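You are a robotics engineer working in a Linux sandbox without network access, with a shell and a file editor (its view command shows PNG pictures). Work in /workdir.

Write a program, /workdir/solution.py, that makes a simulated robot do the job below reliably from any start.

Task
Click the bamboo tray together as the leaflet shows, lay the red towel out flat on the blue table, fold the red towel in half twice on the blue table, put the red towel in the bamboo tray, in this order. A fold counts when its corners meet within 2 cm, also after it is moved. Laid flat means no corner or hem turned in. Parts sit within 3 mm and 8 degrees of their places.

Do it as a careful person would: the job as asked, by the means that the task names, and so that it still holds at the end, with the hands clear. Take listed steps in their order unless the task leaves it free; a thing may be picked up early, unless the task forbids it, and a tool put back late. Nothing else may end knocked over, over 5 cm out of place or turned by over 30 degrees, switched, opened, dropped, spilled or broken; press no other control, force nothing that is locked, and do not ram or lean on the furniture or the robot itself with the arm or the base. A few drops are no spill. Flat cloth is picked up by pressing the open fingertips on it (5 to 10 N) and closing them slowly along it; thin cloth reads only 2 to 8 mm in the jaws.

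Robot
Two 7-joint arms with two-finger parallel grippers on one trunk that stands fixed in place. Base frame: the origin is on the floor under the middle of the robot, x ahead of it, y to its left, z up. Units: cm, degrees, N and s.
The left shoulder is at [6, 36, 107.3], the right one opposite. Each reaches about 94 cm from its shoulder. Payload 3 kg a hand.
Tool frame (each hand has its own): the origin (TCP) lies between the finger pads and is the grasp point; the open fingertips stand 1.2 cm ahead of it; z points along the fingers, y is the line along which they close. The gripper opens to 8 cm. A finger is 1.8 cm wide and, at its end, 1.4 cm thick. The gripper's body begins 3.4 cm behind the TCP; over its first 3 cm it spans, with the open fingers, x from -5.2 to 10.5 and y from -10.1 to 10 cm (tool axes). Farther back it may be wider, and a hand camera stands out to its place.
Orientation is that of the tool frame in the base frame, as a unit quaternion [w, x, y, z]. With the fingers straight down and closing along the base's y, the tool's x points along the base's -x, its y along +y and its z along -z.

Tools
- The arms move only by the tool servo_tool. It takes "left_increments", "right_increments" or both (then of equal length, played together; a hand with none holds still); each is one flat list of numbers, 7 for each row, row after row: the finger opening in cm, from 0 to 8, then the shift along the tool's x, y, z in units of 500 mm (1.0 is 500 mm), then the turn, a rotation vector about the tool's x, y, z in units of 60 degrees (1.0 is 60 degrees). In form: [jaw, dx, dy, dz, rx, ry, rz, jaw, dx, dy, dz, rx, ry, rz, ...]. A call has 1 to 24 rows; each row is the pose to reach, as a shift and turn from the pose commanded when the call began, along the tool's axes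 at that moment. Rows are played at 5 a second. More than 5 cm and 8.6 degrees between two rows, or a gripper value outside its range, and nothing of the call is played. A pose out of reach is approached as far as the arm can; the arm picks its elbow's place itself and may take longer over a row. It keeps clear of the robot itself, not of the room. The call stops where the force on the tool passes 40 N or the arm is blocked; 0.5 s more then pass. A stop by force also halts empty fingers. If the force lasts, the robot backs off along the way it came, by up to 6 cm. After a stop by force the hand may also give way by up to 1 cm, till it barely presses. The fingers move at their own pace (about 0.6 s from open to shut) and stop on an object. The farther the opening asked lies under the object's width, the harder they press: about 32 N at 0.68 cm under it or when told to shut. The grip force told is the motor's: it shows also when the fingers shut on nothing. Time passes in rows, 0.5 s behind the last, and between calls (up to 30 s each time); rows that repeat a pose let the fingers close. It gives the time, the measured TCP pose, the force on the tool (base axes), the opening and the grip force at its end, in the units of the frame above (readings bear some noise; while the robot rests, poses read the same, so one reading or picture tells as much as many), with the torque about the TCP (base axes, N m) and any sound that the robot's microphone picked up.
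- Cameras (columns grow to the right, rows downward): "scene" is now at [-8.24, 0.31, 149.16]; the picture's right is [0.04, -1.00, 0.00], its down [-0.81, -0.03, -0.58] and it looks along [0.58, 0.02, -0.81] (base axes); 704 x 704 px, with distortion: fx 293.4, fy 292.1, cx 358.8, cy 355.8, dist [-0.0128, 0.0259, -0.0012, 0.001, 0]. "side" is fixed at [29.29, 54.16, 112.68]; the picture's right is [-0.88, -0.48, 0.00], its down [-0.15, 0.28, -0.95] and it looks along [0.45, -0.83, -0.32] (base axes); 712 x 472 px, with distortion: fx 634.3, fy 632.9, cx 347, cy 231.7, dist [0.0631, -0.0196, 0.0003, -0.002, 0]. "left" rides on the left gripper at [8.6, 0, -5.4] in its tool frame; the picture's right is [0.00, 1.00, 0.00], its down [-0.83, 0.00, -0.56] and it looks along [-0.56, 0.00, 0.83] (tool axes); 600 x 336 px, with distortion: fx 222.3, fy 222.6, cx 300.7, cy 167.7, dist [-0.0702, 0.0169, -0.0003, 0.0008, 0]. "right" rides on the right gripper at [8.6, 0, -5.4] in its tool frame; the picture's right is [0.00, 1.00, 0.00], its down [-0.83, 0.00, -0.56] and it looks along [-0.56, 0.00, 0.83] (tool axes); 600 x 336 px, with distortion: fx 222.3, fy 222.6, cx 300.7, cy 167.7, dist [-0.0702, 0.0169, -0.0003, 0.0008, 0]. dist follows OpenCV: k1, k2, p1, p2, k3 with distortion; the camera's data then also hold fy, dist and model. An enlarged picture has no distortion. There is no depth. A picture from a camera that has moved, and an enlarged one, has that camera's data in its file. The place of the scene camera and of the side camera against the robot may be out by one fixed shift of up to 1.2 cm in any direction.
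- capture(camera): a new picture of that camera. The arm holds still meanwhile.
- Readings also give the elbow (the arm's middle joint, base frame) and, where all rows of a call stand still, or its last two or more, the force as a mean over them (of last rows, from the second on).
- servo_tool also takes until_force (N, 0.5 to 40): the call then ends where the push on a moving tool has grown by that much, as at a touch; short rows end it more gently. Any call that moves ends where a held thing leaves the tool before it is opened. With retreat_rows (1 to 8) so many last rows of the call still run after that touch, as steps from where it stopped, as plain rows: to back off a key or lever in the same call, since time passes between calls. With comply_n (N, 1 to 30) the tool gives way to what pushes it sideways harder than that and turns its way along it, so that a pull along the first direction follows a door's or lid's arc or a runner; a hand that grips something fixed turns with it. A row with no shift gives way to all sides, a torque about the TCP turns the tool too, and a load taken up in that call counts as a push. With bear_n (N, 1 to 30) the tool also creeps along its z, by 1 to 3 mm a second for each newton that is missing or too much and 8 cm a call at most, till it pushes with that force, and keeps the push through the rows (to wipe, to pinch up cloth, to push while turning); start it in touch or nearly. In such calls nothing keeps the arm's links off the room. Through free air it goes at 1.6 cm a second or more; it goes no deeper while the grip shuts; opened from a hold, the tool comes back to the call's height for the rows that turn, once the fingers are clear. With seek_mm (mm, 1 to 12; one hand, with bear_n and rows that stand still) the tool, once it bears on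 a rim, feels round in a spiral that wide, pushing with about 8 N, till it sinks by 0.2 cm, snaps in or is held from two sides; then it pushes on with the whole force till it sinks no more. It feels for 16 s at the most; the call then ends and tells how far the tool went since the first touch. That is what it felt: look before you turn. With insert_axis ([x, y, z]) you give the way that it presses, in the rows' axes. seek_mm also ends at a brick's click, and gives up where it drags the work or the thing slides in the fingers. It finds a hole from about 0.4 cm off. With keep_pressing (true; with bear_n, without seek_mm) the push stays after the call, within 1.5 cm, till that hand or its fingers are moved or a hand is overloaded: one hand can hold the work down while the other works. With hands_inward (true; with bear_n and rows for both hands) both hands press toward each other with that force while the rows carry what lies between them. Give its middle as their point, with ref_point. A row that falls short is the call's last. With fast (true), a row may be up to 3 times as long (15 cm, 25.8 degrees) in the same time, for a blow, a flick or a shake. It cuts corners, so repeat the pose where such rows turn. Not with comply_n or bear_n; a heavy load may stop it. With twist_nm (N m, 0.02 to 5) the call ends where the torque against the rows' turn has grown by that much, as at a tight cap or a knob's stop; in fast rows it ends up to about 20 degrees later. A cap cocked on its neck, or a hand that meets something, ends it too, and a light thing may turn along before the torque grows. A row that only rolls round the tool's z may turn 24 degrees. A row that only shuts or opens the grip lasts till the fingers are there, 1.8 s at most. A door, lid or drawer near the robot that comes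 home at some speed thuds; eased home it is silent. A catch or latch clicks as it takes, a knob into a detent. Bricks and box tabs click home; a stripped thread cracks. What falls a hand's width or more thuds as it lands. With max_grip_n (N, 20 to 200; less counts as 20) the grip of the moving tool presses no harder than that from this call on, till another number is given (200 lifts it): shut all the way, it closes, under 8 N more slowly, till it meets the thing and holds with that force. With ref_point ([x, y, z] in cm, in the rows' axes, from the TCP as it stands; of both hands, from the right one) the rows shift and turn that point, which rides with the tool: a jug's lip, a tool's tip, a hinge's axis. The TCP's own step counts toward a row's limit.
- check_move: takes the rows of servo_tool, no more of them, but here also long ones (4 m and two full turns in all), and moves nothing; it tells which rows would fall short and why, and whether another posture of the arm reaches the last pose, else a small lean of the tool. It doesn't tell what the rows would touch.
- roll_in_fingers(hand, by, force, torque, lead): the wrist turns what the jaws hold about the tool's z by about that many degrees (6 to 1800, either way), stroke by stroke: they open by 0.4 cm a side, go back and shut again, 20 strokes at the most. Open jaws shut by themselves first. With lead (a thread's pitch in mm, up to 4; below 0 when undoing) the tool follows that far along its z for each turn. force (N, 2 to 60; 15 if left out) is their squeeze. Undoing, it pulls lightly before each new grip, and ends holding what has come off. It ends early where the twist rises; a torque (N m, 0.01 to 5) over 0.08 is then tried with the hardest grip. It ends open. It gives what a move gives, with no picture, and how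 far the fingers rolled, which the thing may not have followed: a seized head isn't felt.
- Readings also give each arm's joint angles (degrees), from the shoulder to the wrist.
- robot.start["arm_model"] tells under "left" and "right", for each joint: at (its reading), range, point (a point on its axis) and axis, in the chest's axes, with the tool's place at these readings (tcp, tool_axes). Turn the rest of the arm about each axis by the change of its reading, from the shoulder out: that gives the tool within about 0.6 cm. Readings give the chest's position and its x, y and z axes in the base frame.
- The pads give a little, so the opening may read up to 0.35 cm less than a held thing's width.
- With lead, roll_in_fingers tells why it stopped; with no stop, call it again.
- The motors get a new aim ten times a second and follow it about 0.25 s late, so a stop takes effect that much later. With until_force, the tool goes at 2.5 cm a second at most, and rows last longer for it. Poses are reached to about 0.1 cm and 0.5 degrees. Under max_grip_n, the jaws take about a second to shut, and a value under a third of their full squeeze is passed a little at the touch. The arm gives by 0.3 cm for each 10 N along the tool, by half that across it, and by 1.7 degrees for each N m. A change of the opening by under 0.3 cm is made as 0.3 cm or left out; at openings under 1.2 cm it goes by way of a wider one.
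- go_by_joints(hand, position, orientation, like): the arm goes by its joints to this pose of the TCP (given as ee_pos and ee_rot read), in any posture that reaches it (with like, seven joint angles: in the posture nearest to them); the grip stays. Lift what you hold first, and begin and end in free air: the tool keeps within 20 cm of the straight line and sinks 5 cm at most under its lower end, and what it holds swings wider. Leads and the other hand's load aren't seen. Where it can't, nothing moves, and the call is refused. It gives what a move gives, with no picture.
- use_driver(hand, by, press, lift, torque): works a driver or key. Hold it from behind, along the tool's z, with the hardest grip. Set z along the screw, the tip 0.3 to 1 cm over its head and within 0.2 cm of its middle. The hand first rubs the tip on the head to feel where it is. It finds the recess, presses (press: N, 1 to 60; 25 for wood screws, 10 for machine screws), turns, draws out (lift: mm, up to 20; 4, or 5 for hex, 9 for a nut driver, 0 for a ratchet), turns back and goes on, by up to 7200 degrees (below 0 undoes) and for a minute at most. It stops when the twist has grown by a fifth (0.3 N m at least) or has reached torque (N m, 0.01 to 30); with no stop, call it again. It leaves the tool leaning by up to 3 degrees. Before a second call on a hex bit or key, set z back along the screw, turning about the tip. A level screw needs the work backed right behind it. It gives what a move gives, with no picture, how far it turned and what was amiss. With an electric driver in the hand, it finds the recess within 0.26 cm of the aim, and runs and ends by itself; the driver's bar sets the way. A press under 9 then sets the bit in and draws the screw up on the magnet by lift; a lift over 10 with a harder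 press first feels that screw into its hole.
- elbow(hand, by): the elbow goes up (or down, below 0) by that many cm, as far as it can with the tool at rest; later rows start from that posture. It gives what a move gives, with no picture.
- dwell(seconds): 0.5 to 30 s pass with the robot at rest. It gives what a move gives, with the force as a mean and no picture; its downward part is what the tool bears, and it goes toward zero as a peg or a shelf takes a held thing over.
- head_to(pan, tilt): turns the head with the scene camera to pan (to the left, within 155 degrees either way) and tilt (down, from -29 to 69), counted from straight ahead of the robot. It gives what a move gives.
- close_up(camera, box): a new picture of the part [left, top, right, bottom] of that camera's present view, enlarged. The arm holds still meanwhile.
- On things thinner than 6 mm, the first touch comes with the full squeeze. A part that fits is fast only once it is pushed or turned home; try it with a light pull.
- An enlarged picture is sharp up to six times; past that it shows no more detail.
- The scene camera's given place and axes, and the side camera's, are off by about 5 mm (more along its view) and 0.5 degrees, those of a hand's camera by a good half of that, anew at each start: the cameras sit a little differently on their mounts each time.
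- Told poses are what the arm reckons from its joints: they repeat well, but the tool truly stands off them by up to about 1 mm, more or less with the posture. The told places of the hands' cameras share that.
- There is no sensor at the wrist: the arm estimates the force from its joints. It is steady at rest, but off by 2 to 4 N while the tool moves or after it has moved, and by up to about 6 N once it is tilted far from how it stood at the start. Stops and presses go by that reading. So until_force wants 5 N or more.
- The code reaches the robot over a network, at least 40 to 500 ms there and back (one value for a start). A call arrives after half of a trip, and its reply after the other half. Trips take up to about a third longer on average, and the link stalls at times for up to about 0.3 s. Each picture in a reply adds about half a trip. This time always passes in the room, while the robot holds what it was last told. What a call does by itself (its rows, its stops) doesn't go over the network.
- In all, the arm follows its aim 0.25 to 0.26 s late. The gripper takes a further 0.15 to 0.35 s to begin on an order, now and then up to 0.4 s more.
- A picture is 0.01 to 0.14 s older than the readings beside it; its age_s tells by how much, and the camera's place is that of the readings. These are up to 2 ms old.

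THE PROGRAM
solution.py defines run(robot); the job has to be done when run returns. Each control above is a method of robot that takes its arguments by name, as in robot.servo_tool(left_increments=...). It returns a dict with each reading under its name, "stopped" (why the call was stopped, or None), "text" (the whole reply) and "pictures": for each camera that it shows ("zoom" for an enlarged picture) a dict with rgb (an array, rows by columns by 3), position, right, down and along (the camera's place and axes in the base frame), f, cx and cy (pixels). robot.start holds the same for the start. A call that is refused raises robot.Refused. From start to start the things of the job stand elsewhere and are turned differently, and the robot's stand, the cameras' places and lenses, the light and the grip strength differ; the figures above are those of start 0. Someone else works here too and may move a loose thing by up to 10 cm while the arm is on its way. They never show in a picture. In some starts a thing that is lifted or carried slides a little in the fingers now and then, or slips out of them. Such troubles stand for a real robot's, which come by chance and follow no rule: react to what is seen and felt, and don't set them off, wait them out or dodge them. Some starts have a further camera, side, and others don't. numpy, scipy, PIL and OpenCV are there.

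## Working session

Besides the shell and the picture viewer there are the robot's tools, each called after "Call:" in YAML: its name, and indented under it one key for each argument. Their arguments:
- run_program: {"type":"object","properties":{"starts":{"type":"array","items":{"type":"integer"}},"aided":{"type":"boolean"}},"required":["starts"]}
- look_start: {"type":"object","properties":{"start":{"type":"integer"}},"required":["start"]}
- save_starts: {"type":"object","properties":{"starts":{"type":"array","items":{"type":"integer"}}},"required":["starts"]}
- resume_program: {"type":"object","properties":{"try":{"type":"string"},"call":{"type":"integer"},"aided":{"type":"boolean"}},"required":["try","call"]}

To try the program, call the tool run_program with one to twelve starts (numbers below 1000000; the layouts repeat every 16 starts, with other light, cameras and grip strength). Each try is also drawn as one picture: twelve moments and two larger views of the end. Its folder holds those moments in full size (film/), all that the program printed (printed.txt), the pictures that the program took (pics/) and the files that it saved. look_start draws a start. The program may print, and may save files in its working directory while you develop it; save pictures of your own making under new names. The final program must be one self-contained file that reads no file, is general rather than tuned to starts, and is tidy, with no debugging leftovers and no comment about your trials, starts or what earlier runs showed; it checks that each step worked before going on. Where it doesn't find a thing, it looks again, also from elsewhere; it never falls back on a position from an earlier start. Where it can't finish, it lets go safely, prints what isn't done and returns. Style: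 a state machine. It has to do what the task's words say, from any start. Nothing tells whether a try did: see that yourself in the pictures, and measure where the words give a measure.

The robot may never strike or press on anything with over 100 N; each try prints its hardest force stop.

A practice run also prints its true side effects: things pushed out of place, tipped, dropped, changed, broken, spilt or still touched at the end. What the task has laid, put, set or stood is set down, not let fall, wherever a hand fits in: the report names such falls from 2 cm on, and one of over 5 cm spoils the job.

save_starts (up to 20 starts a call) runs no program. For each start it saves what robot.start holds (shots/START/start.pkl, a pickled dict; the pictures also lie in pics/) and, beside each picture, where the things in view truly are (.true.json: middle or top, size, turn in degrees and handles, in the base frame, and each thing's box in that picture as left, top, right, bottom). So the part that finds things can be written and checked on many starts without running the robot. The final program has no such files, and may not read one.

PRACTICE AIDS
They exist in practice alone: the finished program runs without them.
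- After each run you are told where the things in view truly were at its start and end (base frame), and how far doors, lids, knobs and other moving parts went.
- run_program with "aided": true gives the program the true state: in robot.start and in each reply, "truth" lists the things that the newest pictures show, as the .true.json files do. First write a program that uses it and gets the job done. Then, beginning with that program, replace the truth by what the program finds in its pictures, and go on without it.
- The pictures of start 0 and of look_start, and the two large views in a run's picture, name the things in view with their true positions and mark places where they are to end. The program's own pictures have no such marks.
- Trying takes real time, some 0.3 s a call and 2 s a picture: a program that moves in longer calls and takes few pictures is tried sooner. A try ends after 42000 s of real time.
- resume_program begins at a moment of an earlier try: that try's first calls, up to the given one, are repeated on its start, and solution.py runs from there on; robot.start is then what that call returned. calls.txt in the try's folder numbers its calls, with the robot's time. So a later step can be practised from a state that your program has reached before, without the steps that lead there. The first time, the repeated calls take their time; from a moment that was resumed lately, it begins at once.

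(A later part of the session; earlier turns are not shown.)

View /workdir/dev/m.png

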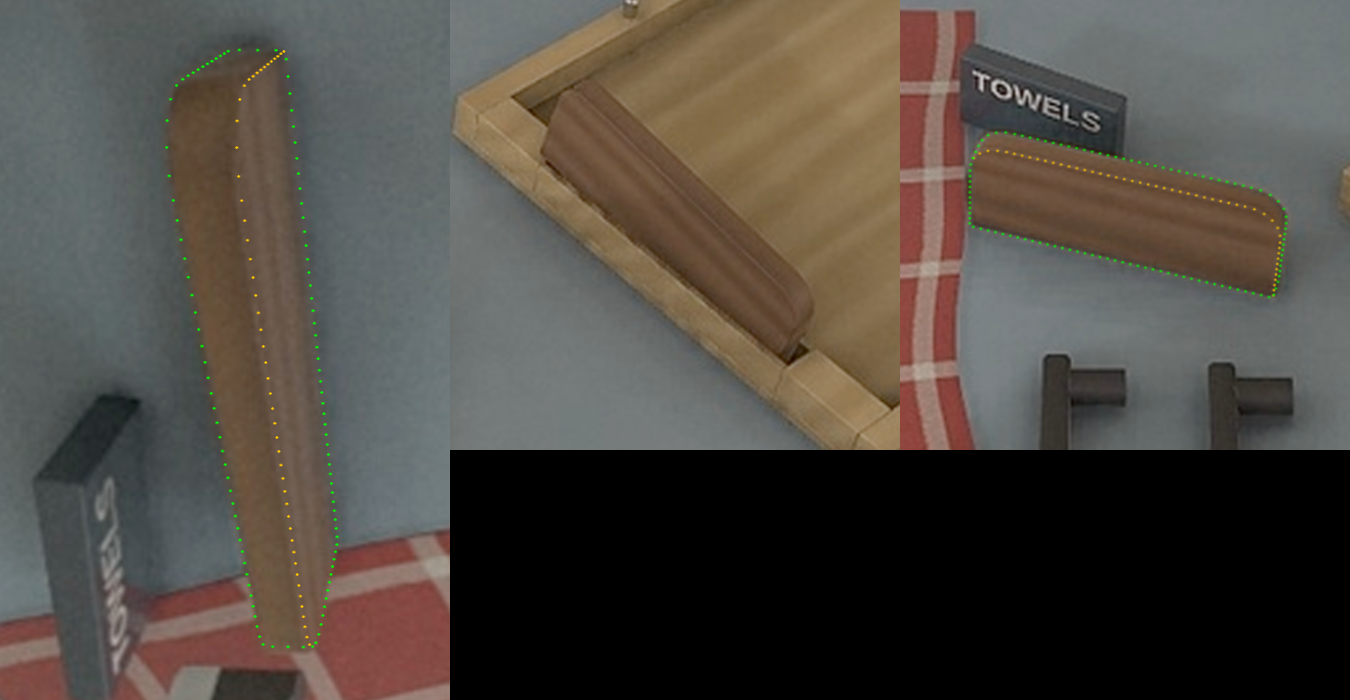

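```bash
cd /workdir && cat dev/ex.py dev/ex2.py dev/e5.py; sed -n 1,60p dev/base0.py
```

```text
LR=('left','right')
Z=np.array([0,0,1.])
def unit(v): v=np.array(v,float); return v/np.linalg.norm(v)
def rot(axis,deg): return Rot.from_rotvec(unit(axis)*np.radians(deg)).as_matrix()
def tool(close,cam,lean=0):
    """fingers down, closing along close, camera side nearest cam; lean>0: hand leans to the camera side"""
    y=unit([close[0],close[1],0]); z=-Z; x=np.cross(y,z)
    if x[:2]@np.array(cam[:2])<0: x,y=-x,-y
    return np.array([x,y,z]).T@ry(-lean)
def shift(b,hands,d,**kw):
    return b.go({h:(b.pose(h)[0]+np.array(d[h] if isinstance(d,dict) else d,float),b.pose(h)[1]) for h in hands},**kw)
def park(b): b.go({'left':([35,50,110],DOWN),'right':([35,-50,110],DOWN)})
def towel(b,c,half,tag):
    pic=b.cams['scene']; pos=pic['position'];A=np.array([pic['right'],pic['down'],pic['along']])
    q=A@(np.array(c,float)-pos); u=pic['cx']+pic['f']*q[0]/q[2]; v=pic['cy']+pic['f']*q[1]/q[2]; r=pic['f']*half/q[2]
    r=b.r.close_up(camera='scene',box=[int(u-r),int(v-r),int(u+r),int(v+r)])
    for t in r['truth']:
        if t['name']=='red towel':
            C=np.array(t['own_corners']); print(tag,t['own_corners'],t['top_z'],t['lies_open']); return C
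    print(tag,'not seen')
def pinch(b,spots,w,force,steps=(0.55,0.0),z=75.9):
    """spots: hand -> (xy,R); xy is where the tips meet the cloth"""
    P={}
    for h,(xy,R) in spots.items():
        tip=np.array([*xy[:2],z-1.2]); low=tip-R[:,2]*1.2
        low[2]+=0.7*abs(R[2,0]); P[h]=low
    b.go({h:(P[h]+8*Z,R) for h,(xy,R) in spots.items()},jaw={h:w for h in spots})
    b.go({h:(P[h],R) for h,(xy,R) in spots.items()})
    t=b.last['t']
    b.rows({h:[(w,*b.pose(h))]*3+[(w*s,*b.pose(h)) for s in steps] for h in spots},bear_n=force)
    print('pinch',round(b.last['t']-t,1),[(h,b.last[h+'_ee_pos'],b.last[h+'_gripper_width'],b.last[h+'_finger_force']) for h in spots])
def widths(b,hs,tag): print(tag,[(h,b.last[h+'_gripper_width'],b.last[h+'_finger_force'],b.last[h+'_wrist_force']) for h in hs],b.last['stopped'],[l for l in b.last['text'].split('\n') if 'short' in l or 'itself' in l])
def lay(b,hs,end,d,L,tilt,zend,ratio=1.3,drag=0,speed=2.5,Rs=None):
    """end: hand -> xy where the grip ends; d: direction of travel"""
    d=unit([d[0],d[1],0]); R0=Rs or {h:b.pose(h)[1] for h in hs}; ax=np.cross(Z,d)
    Rt={h:rot(ax,tilt)@R0[h] for h in hs}
    top=74+L+2.5; trav=ratio*(top-zend)
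    b.go({h:(np.array([*end[h][:2],top])-d*(trav+drag),Rt[h]) for h in hs},step=3); widths(b,hs,'at start')
    b.go({h:(np.array([*end[h][:2],zend])-d*drag,Rt[h]) for h in hs},step=speed)
    if drag: b.go({h:(np.array([*end[h][:2],zend]),Rt[h]) for h in hs},step=2)
    widths(b,hs,'laid')
def release(b,hs,d,style):
    d=unit([d[0],d[1],0])
    if style=='up':
        shift(b,hs,[0,0,0],jaw={h:2.5 for h in hs})
        shift(b,hs,d*3+Z*5,step=2)
    elif style=='wipe':
        shift(b,hs,[0,0,0],jaw={h:1.6 for h in hs})
        shift(b,hs,d*4+Z*0.5,step=1.5)
    elif style=='back':
        shift(b,hs,[0,0,0],jaw={h:2.0 for h in hs})
        shift(b,hs,{h:-b.pose(h)[1][:,2]*4+d*2 for h in hs},step=1.5)
    shift(b,hs,Z*15)
import builtins
def print(*a):
    with open('log.txt','a') as f: builtins.print(*a,file=f)
def pinch2(b,spots,w,force,step=0.3,z=76.0,keep=None,**kw):
    """spots: hand -> (xy,R). keep: hand -> unit vector along which the tool moves by half of the closing"""
    P={}
    for h,(xy,R) in spots.items():
        tip=np.array([*xy[:2],z-1.2]); low=tip-R[:,2]*1.2
        low[2]+=0.7*abs(R[2,0])+w/2*abs(R[2,1]); P[h]=low
    b.go({h:(P[h]+6*Z,R) for h,(xy,R) in spots.items()},jaw={h:w for h in spots})
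    b.go({h:(P[h],R) for h,(xy,R) in spots.items()})
    t=b.last['t']
    b.rows({h:[(w,*b.pose(h))]*3 for h in spots},bear_n=force)
    z0=[b.pose(h)[0][2] for h in spots]
    ws=list(np.arange(w-step,1.25,-step))+[0]
    plan={}
    for h in spots:
        p,R=b.pose(h); k=keep[h] if keep else np.zeros(3)
        plan[h]=[(float(v),p+k*(w-v)/2-Z*(w-v)/2*abs(R[2,1]),R) for v in ws]
    b.rows(plan,bear_n=force,**kw)
    print('  pinch',round(b.last['t']-t,1),z0,[(h,b.last[h+'_ee_pos'][2],b.last[h+'_gripper_width'],b.last[h+'_finger_force']) for h in spots])
def fold1(b,endy=7):
    C=towel(b,[63,25,74],33,'flat')
    near=(C[0]+C[3])/2; far=(C[1]+C[2])/2; u=unit(far-near); n=np.cross(Z,u)
    Rl=tool(n,-u,8); Rr=tool(n,-u,15)
    b.go({'left':(far+Z*25-u*8,Rl)}); b.go({'right':([40,0,100],Rr)})
    pinch(b,{'left':(far-u*2.5,Rl),'right':(near+u*2.5,Rr)},4.5,8)
    shift(b,LR,Z*26,step=3)
    sep=b.pose('left')[0]-b.pose('right')[0]
    lay(b,LR,{'right':[47,endy],'left':np.array([47,endy])+sep[:2]},[0,-1],25,12,75.9,ratio=1.15,drag=2,speed=3)
    release(b,LR,[0,-1],'wipe')
    b.go({'right':([40,-25,105],DOWN)}); b.go({'left':([45,48,105],DOWN)})
    C=towel(b,[63,20,74],24,'fold1'); print('GAP1',(C[0]-C[3]).round(1),(C[1]-C[2]).round(1))
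    return C
def path(b,plan,step=4.5,turn=8.0,jaw=None,**kw):
    """plan: hand -> list of (p,R)"""
    if jaw: b.jaw.update(jaw)
    seq={h:[] for h in plan}; cur={h:b.pose(h) for h in plan}
    for k in range(len(next(iter(plan.values())))):
        n=1
        for h in plan:
            p,R=plan[h][k]; n=max(n,int(np.ceil(np.linalg.norm(np.array(p)-cur[h][0])/step)),int(np.ceil(np.degrees(Rot.from_matrix(cur[h][1].T@R).magnitude())/turn)))
        for h in plan:
            p,R=plan[h][k]; p=np.array(p,float); p0,R0=cur[h]; rv=Rot.from_matrix(R0.T@R).as_rotvec()
            seq[h]+=[(b.jaw[h],p0+(p-p0)*u,R0@Rot.from_rotvec(rv*u).as_matrix()) for u in np.arange(1,n+1)/n]; cur[h]=(p,R)
    N=len(seq[h])
    for k in range(0,N,24):
        b.rows({h:seq[h][k:k+24] for h in plan},**kw); note(b)
        if b.last['stopped']: break
def note(b):
    l=[l for l in b.last['text'].split('\n') if 'short' in l or 'itself' in l or 'body' in l]
    if l or b.last['stopped']: print('   !!',b.last['t'],b.last['stopped'],l)
def joints(b,tag): print(tag,'t',b.last['t'],[(b.last[h+'_ee_pos'],np.round(b.last[h+'_joint angles']).astype(int).tolist(),b.last[h+'_gripper_width']) for h in LR])
SG={'left':1,'right':-1}
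def Rs(h,th): return ry(-th)@tool([1,0],[0,SG[h]])
def tip(h,x,y,z,th,w=0):
    f=np.array([np.sin(np.radians(th)),0,-np.cos(np.radians(th))]); c=np.array([-f[2],0,f[0]])
    return np.array([x,y,z])+c*w/2-1.2*f,Rs(h,th)
def scoop(b,x0,xe,ys,th,low=71.6):
    w=min(7.9,3.4/np.sin(np.radians(th)))
    path(b,{h:[(np.array([x0+2,ys[h],95]),Rs(h,0)),tip(h,xe[h]-1.2,ys[h],84,th,w)] for h in LR},jaw={h:w for h in LR}); joints(b,'hover')
    path(b,{h:[tip(h,xe[h]-1.2,ys[h],low,th,w),tip(h,x0-0.9,ys[h],low,th,w),tip(h,x0-0.35,ys[h],74.7,th,w)] for h in LR},step=2); joints(b,'scooped')
    b.zoom('left',[x0,ys['left'],75],7)
    ws=list(np.arange(w-0.8,1.25,-0.8))+[0,0,0]
    b.rows({h:[(float(v),*tip(h,x0-0.35,ys[h],74.7,th,u)) for v,u in zip(ws,[w]+ws)] for h in LR}); note(b); widths(b,LR,'clamped')
    b.zoom('left',[x0,ys['left'],75],7); b.zoom('right',[x0,ys['right'],75],7)
def gaps(C): return [round(float(np.linalg.norm(C[i]-C[j])),1) for i in range(4) for j in range(i)]
def fold1e(b,x0,yc,o):
    C=towel(b,[66,14,74],34,'flat')
    near=(C[0]+C[3])/2; far=(C[1]+C[2])/2; u=unit((far-near)*[1,1,0]); n=np.cross(Z,u)
    ll=18 if far[0]>80 else 8
    Rl=tool(n,-u,ll); Rr=tool(n,-u,15)
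    b.go({'left':(far+Z*25-u*8,Rl)}); b.go({'right':([40,0,100],Rr)})
    pinch(b,{'left':(far-u*2.5,Rl),'right':(near+u*2.5,Rr)},4.5,8)
    sep=np.linalg.norm((b.pose('left')[0]+b.pose('left')[1][:,2]*1.2-b.pose('right')[0]-b.pose('right')[1][:,2]*1.2)[:2])
    shift(b,LR,Z*26,step=3)
    R={'left':tool([0,1],[-1,0],ll),'right':tool([0,1],[-1,0],15)}
    e=np.array([x0-o+2.5,yc-12.5])
    lay(b,LR,{'right':e-1.2*R['right'][:2,2],'left':e+[sep,0]-1.2*R['left'][:2,2]},[0,-1],25,8,75.9,ratio=1.15,drag=2,speed=3,Rs=R)
    release(b,LR,[0,-1],'wipe')
    b.go({'right':([40,-30,105],DOWN)}); b.go({'left':([45,42,105],DOWN)})
    C=towel(b,[x0+15,yc,74],24,'fold1'); print('GAP1',(C[0]-C[3]).round(1),(C[1]-C[2]).round(1))
    return C
V={8:(40,2.8),24:(30,2.8),40:(40,2.0),56:(30,2.0),72:(50,2.8),88:(40,2.4),0:(40,2.8),16:(30,2.8),32:(40,2.0),48:(30,2.0),64:(50,2.8),80:(40,2.4)}
def run(robot):
    b=Bot(robot); i=start_id(robot); th,o=V[i]; print('start',i,V[i]); b.begin()
    x0=[t for t in robot.start['truth'] if t['name']=='blue table'][0]['top'][0]-35; yc=1+(x0-31.5)*.73
    C=fold1e(b,x0,yc,o)
    yl=(C[0,1]+C[3,1])/2; ys={'left':yl-2.2,'right':yl-24.6+2.2}
    xe=min(C[0,0],C[3,0],x0-o); grip=x0-0.35-(C[0,0]+C[3,0])/2; Lf=35.4-grip
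    scoop(b,x0,{h:xe for h in LR},ys,th)
    P=lambda *q:{h:[tip(h,x,ys[h],z,t) for x,z,t in q] for h in LR}
    path(b,P((x0-1,80,th),(x0-1,74+Lf-8,0)),step=3); joints(b,'up'); towel(b,[x0,yc,88],24,'up')
    path(b,P((x0-5,74+Lf-5,0)),step=2); towel(b,[x0,yc,88],24,'off')
    path(b,P((x0+4,74+Lf-6,0),(x0+16,74+15,0),(x0-o+Lf-1.6,80,0)),step=2.5); joints(b,'out'); C=towel(b,[x0+12,yc,76],24,'out')
    xl=(C[1,0]+C[2,0])/2; dy=(C[1,1]+C[2,1]-C[0,1]-C[3,1])/2; print('E2 overhang',x0-xl,'dy',dy,'grip',grip)
    for h in LR: ys[h]+=dy
    path(b,P((xl+18,74+14.5,th/2),(xl+grip+3,78.5,th),(xl+grip,75.7,th)),step=2.5); joints(b,'back'); widths(b,LR,'back')
    b.zoom('left',[x0,ys['left'],75],7)
    shift(b,LR,[0,0,0],jaw={h:1.3 for h in LR})
    shift(b,LR,{h:-b.pose(h)[1][:,2]*4+[-1,0,0] for h in LR},step=1.5)
    shift(b,LR,Z*8)
    C=towel(b,[x0+8,yc,75],18,'fold2'); print('GAP2',gaps(C))
    b.zoom('left',[x0,ys['left'],75],9); b.zoom('right',[x0,ys['right'],75],9)
    yl=C[:,1].mean(); ys={'left':yl-2.2,'right':yl-24.6+2.6}; xe=C[:,0].min()
    scoop(b,x0,{h:xe for h in LR},ys,th)
    path(b,P((x0-1,80,th),(x0,94,20),(x0+24,94,20)),step=3); towel(b,[x0+22,yc,85],20,'carried')
    path(b,P((x0+23,90,20),(x0+6,76.2,10),(x0+5,75.4,10)),step=2.5); widths(b,LR,'laid')
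    shift(b,LR,[0,0,0],jaw={h:1.6 for h in LR})
    shift(b,LR,[-2,0,0.2],step=1); shift(b,LR,[-1,0,4],step=2); shift(b,LR,Z*10)
    path(b,{h:[([40,35*SG[h],105],Rs(h,0))] for h in LR})
    C=towel(b,[x0+12,yc,75],18,'end'); print('GAP3',gaps(C))
import numpy as np, cv2, time, pickle
from scipy.spatial.transform import Rotation as Rot
def qmat(q): return Rot.from_quat([q[1],q[2],q[3],q[0]]).as_matrix()
def matq(R):
    x,y,z,w=Rot.from_matrix(R).as_quat(); return [w,x,y,z]
DOWN=np.diag([-1.,1,-1])
def rz(a): return Rot.from_euler('z',a,degrees=True).as_matrix()
def ry(a): return Rot.from_euler('y',a,degrees=True).as_matrix()
def rx(a): return Rot.from_euler('x',a,degrees=True).as_matrix()
class Bot:
    def __init__(s,robot):
        s.r=robot; s.last=robot.start; s.jaw={h:(8.0 if robot.start[h+'_gripper_width']>7.8 else robot.start[h+'_gripper_width']) for h in('left','right')}
    def pose(s,h): return np.array(s.last[h+'_ee_pos'],float),qmat(s.last[h+'_ee_rot'])
    def go(s,goals,step=4.5,turn=8.0,jaw=None,**kw):
        start={h:s.pose(h) for h in goals}
        if jaw: s.jaw.update(jaw)
        n=1
        for h,(p,R) in goals.items():
            p0,R0=start[h]
            n=max(n,int(np.ceil(np.linalg.norm(np.array(p)-p0)/step)),int(np.ceil(np.degrees(Rot.from_matrix(R0.T@R).magnitude())/turn)))
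        for k0 in range(0,n,24):
            args={}
            for h,(p,R) in goals.items():
                p0,R0=start[h]; pc,Rc=s.pose(h); rv=Rot.from_matrix(R0.T@R).as_rotvec(); rows=[]
                for k in range(k0,min(n,k0+24)):
                    u=(k+1)/n
                    pk=p0+(np.array(p)-p0)*u; Rk=R0@Rot.from_rotvec(rv*u).as_matrix()
                    rows+=[s.jaw[h]]+list(Rc.T@(pk-pc)/50)+list(np.degrees(Rot.from_matrix(Rc.T@Rk).as_rotvec())/60)
                args[h+'_increments']=[float(v) for v in rows]
            t=time.time()
            s.last=s.r.servo_tool(**args,**kw)
            if s.last['stopped']: print('stopped',s.last['stopped']); break
        return s.last
    def rows(s,plan,**kw):
        """plan: hand -> list of (jaw,p,R) absolute"""
        args={}
        for h,seq in plan.items():
            pc,Rc=s.pose(h); rows=[]
            for j,p,R in seq:
                rows+=[j]+list(Rc.T@(np.array(p)-pc)/50)+list(np.degrees(Rot.from_matrix(Rc.T@R).as_rotvec())/60)
            args[h+'_increments']=[float(v) for v in rows]; s.jaw[h]=seq[-1][0]
        s.last=s.r.servo_tool(**args,**kw)
        return s.last
    def say(s,h,tag=''):
        r=s.last
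        print(tag,'t',r['t'],h,r[h+'_ee_pos'],'F',r[h+'_wrist_force'],'w',r[h+'_gripper_width'],r[h+'_finger_force'],'stop',r['stopped'],[l for l in r['text'].split('\n') if not l.startswith(('left_','right_','t:','chest','head','left j','right j','truth'))],'real',round(time.time()-T0,1))
    def zoom(s,cam,c,half,tag=''):
        c=np.array(c,float)
        if cam in('left','right'):
            p,R=s.pose(cam); pos=p+R@[8.6,0,-5.4]; A=np.array([R@[0,1,0],R@[-.83,0,-.56],R@[-.56,0,.83]]); pic=s.r.start['pictures'].get(cam,{'f':222.3,'cx':300.7,'cy':167.7}); W,H=600,336
        else:
            pic=s.cams[cam]; pos=pic['position'];A=np.array([pic['right'],pic['down'],pic['along']]); H,W=pic['rgb'].shape[:2]
        q=A@(c-pos); u=pic['cx']+pic['f']*q[0]/q[2]; v=pic['cy']+pic['f']*q[1]/q[2]; r=pic['f']*half/q[2]
        box=[int(max(0,u-r)),int(max(0,v-r*H/W)),int(min(W,u+r)),int(min(H,v+r*H/W))]
        r=s.r.close_up(camera=cam,box=box)
        for t in r.get('truth',[]):
            if t['name']=='red towel': print(tag,'towel',t['own_corners'],t['top_z'],t['lies_open'])
        return r['pictures']['zoom']
    def begin(s,tilt=42):
        s.go({'left':([35,50,110],DOWN),'right':([35,-50,110],DOWN)})
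```

```bash
cd /workdir && for r in runs/0{08,09,10,11,12,13,14,15,16}_*; do echo -n "$r $(stat -c %y $r/solution.py | cut -c12-19) $(stat -c %y $r/film.png | cut -c12-19) $(tail -1 $r/calls.txt | cut -c1-40); "; done | fold -w 4000 | sed 's/; /\n/g' | awk 'NR%3==0' | head -20; nproc; free -g | head -2
```

```text
runs/008_start146 01:00:55 00:00:00 52 100.7 s close_up
runs/008_start18 01:00:14 00:00:00 52 94.6 s close_up
runs/008_start50 01:00:13 00:00:00 52 107.4 s close_up
runs/008_start98 01:00:13 00:00:00 52 91.4 s close_up
runs/009_start23 01:36:47 00:00:00 11 17.8 s capture
runs/011_start0 01:45:33 00:00:00 22 47.2 s close_up
runs/011_start40 01:45:29 00:00:00 33 67.3 s servo_tool
runs/012_start200 02:06:22 00:00:00 25 37.5 s close_up
runs/012_start203 02:06:22 00:00:00 25 30.8 s close_up
runs/012_start206 02:06:21 00:00:00 25 32.1 s close_up
runs/012_start209 02:06:20 00:00:00 24 25.7 s close_up
runs/013_start212 02:09:25 00:00:00 24 23.7 s close_up
runs/013_start215 02:09:22 00:00:00 24 29.0 s close_up
runs/013_start218 02:09:25 00:00:00 25 28.0 s close_up
runs/013_start221 02:10:00 00:00:00 25 27.4 s close_up
runs/014_start13 02:58:06 00:00:00 4 3.9 s close_up
runs/015_start2 02:59:41 00:00:00 196 333.4 s close_up
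2
               total        used        free      shared  buff/cache   available
Mem:               3           0           3           0           0           3stat: cannot statx 'runs/010_*/solution.py': No such file or directory
stat: cannot statx 'runs/010_*/film.png': No such file or directory
tail: cannot open 'runs/010_*/calls.txt' for reading: No such file or directory
```

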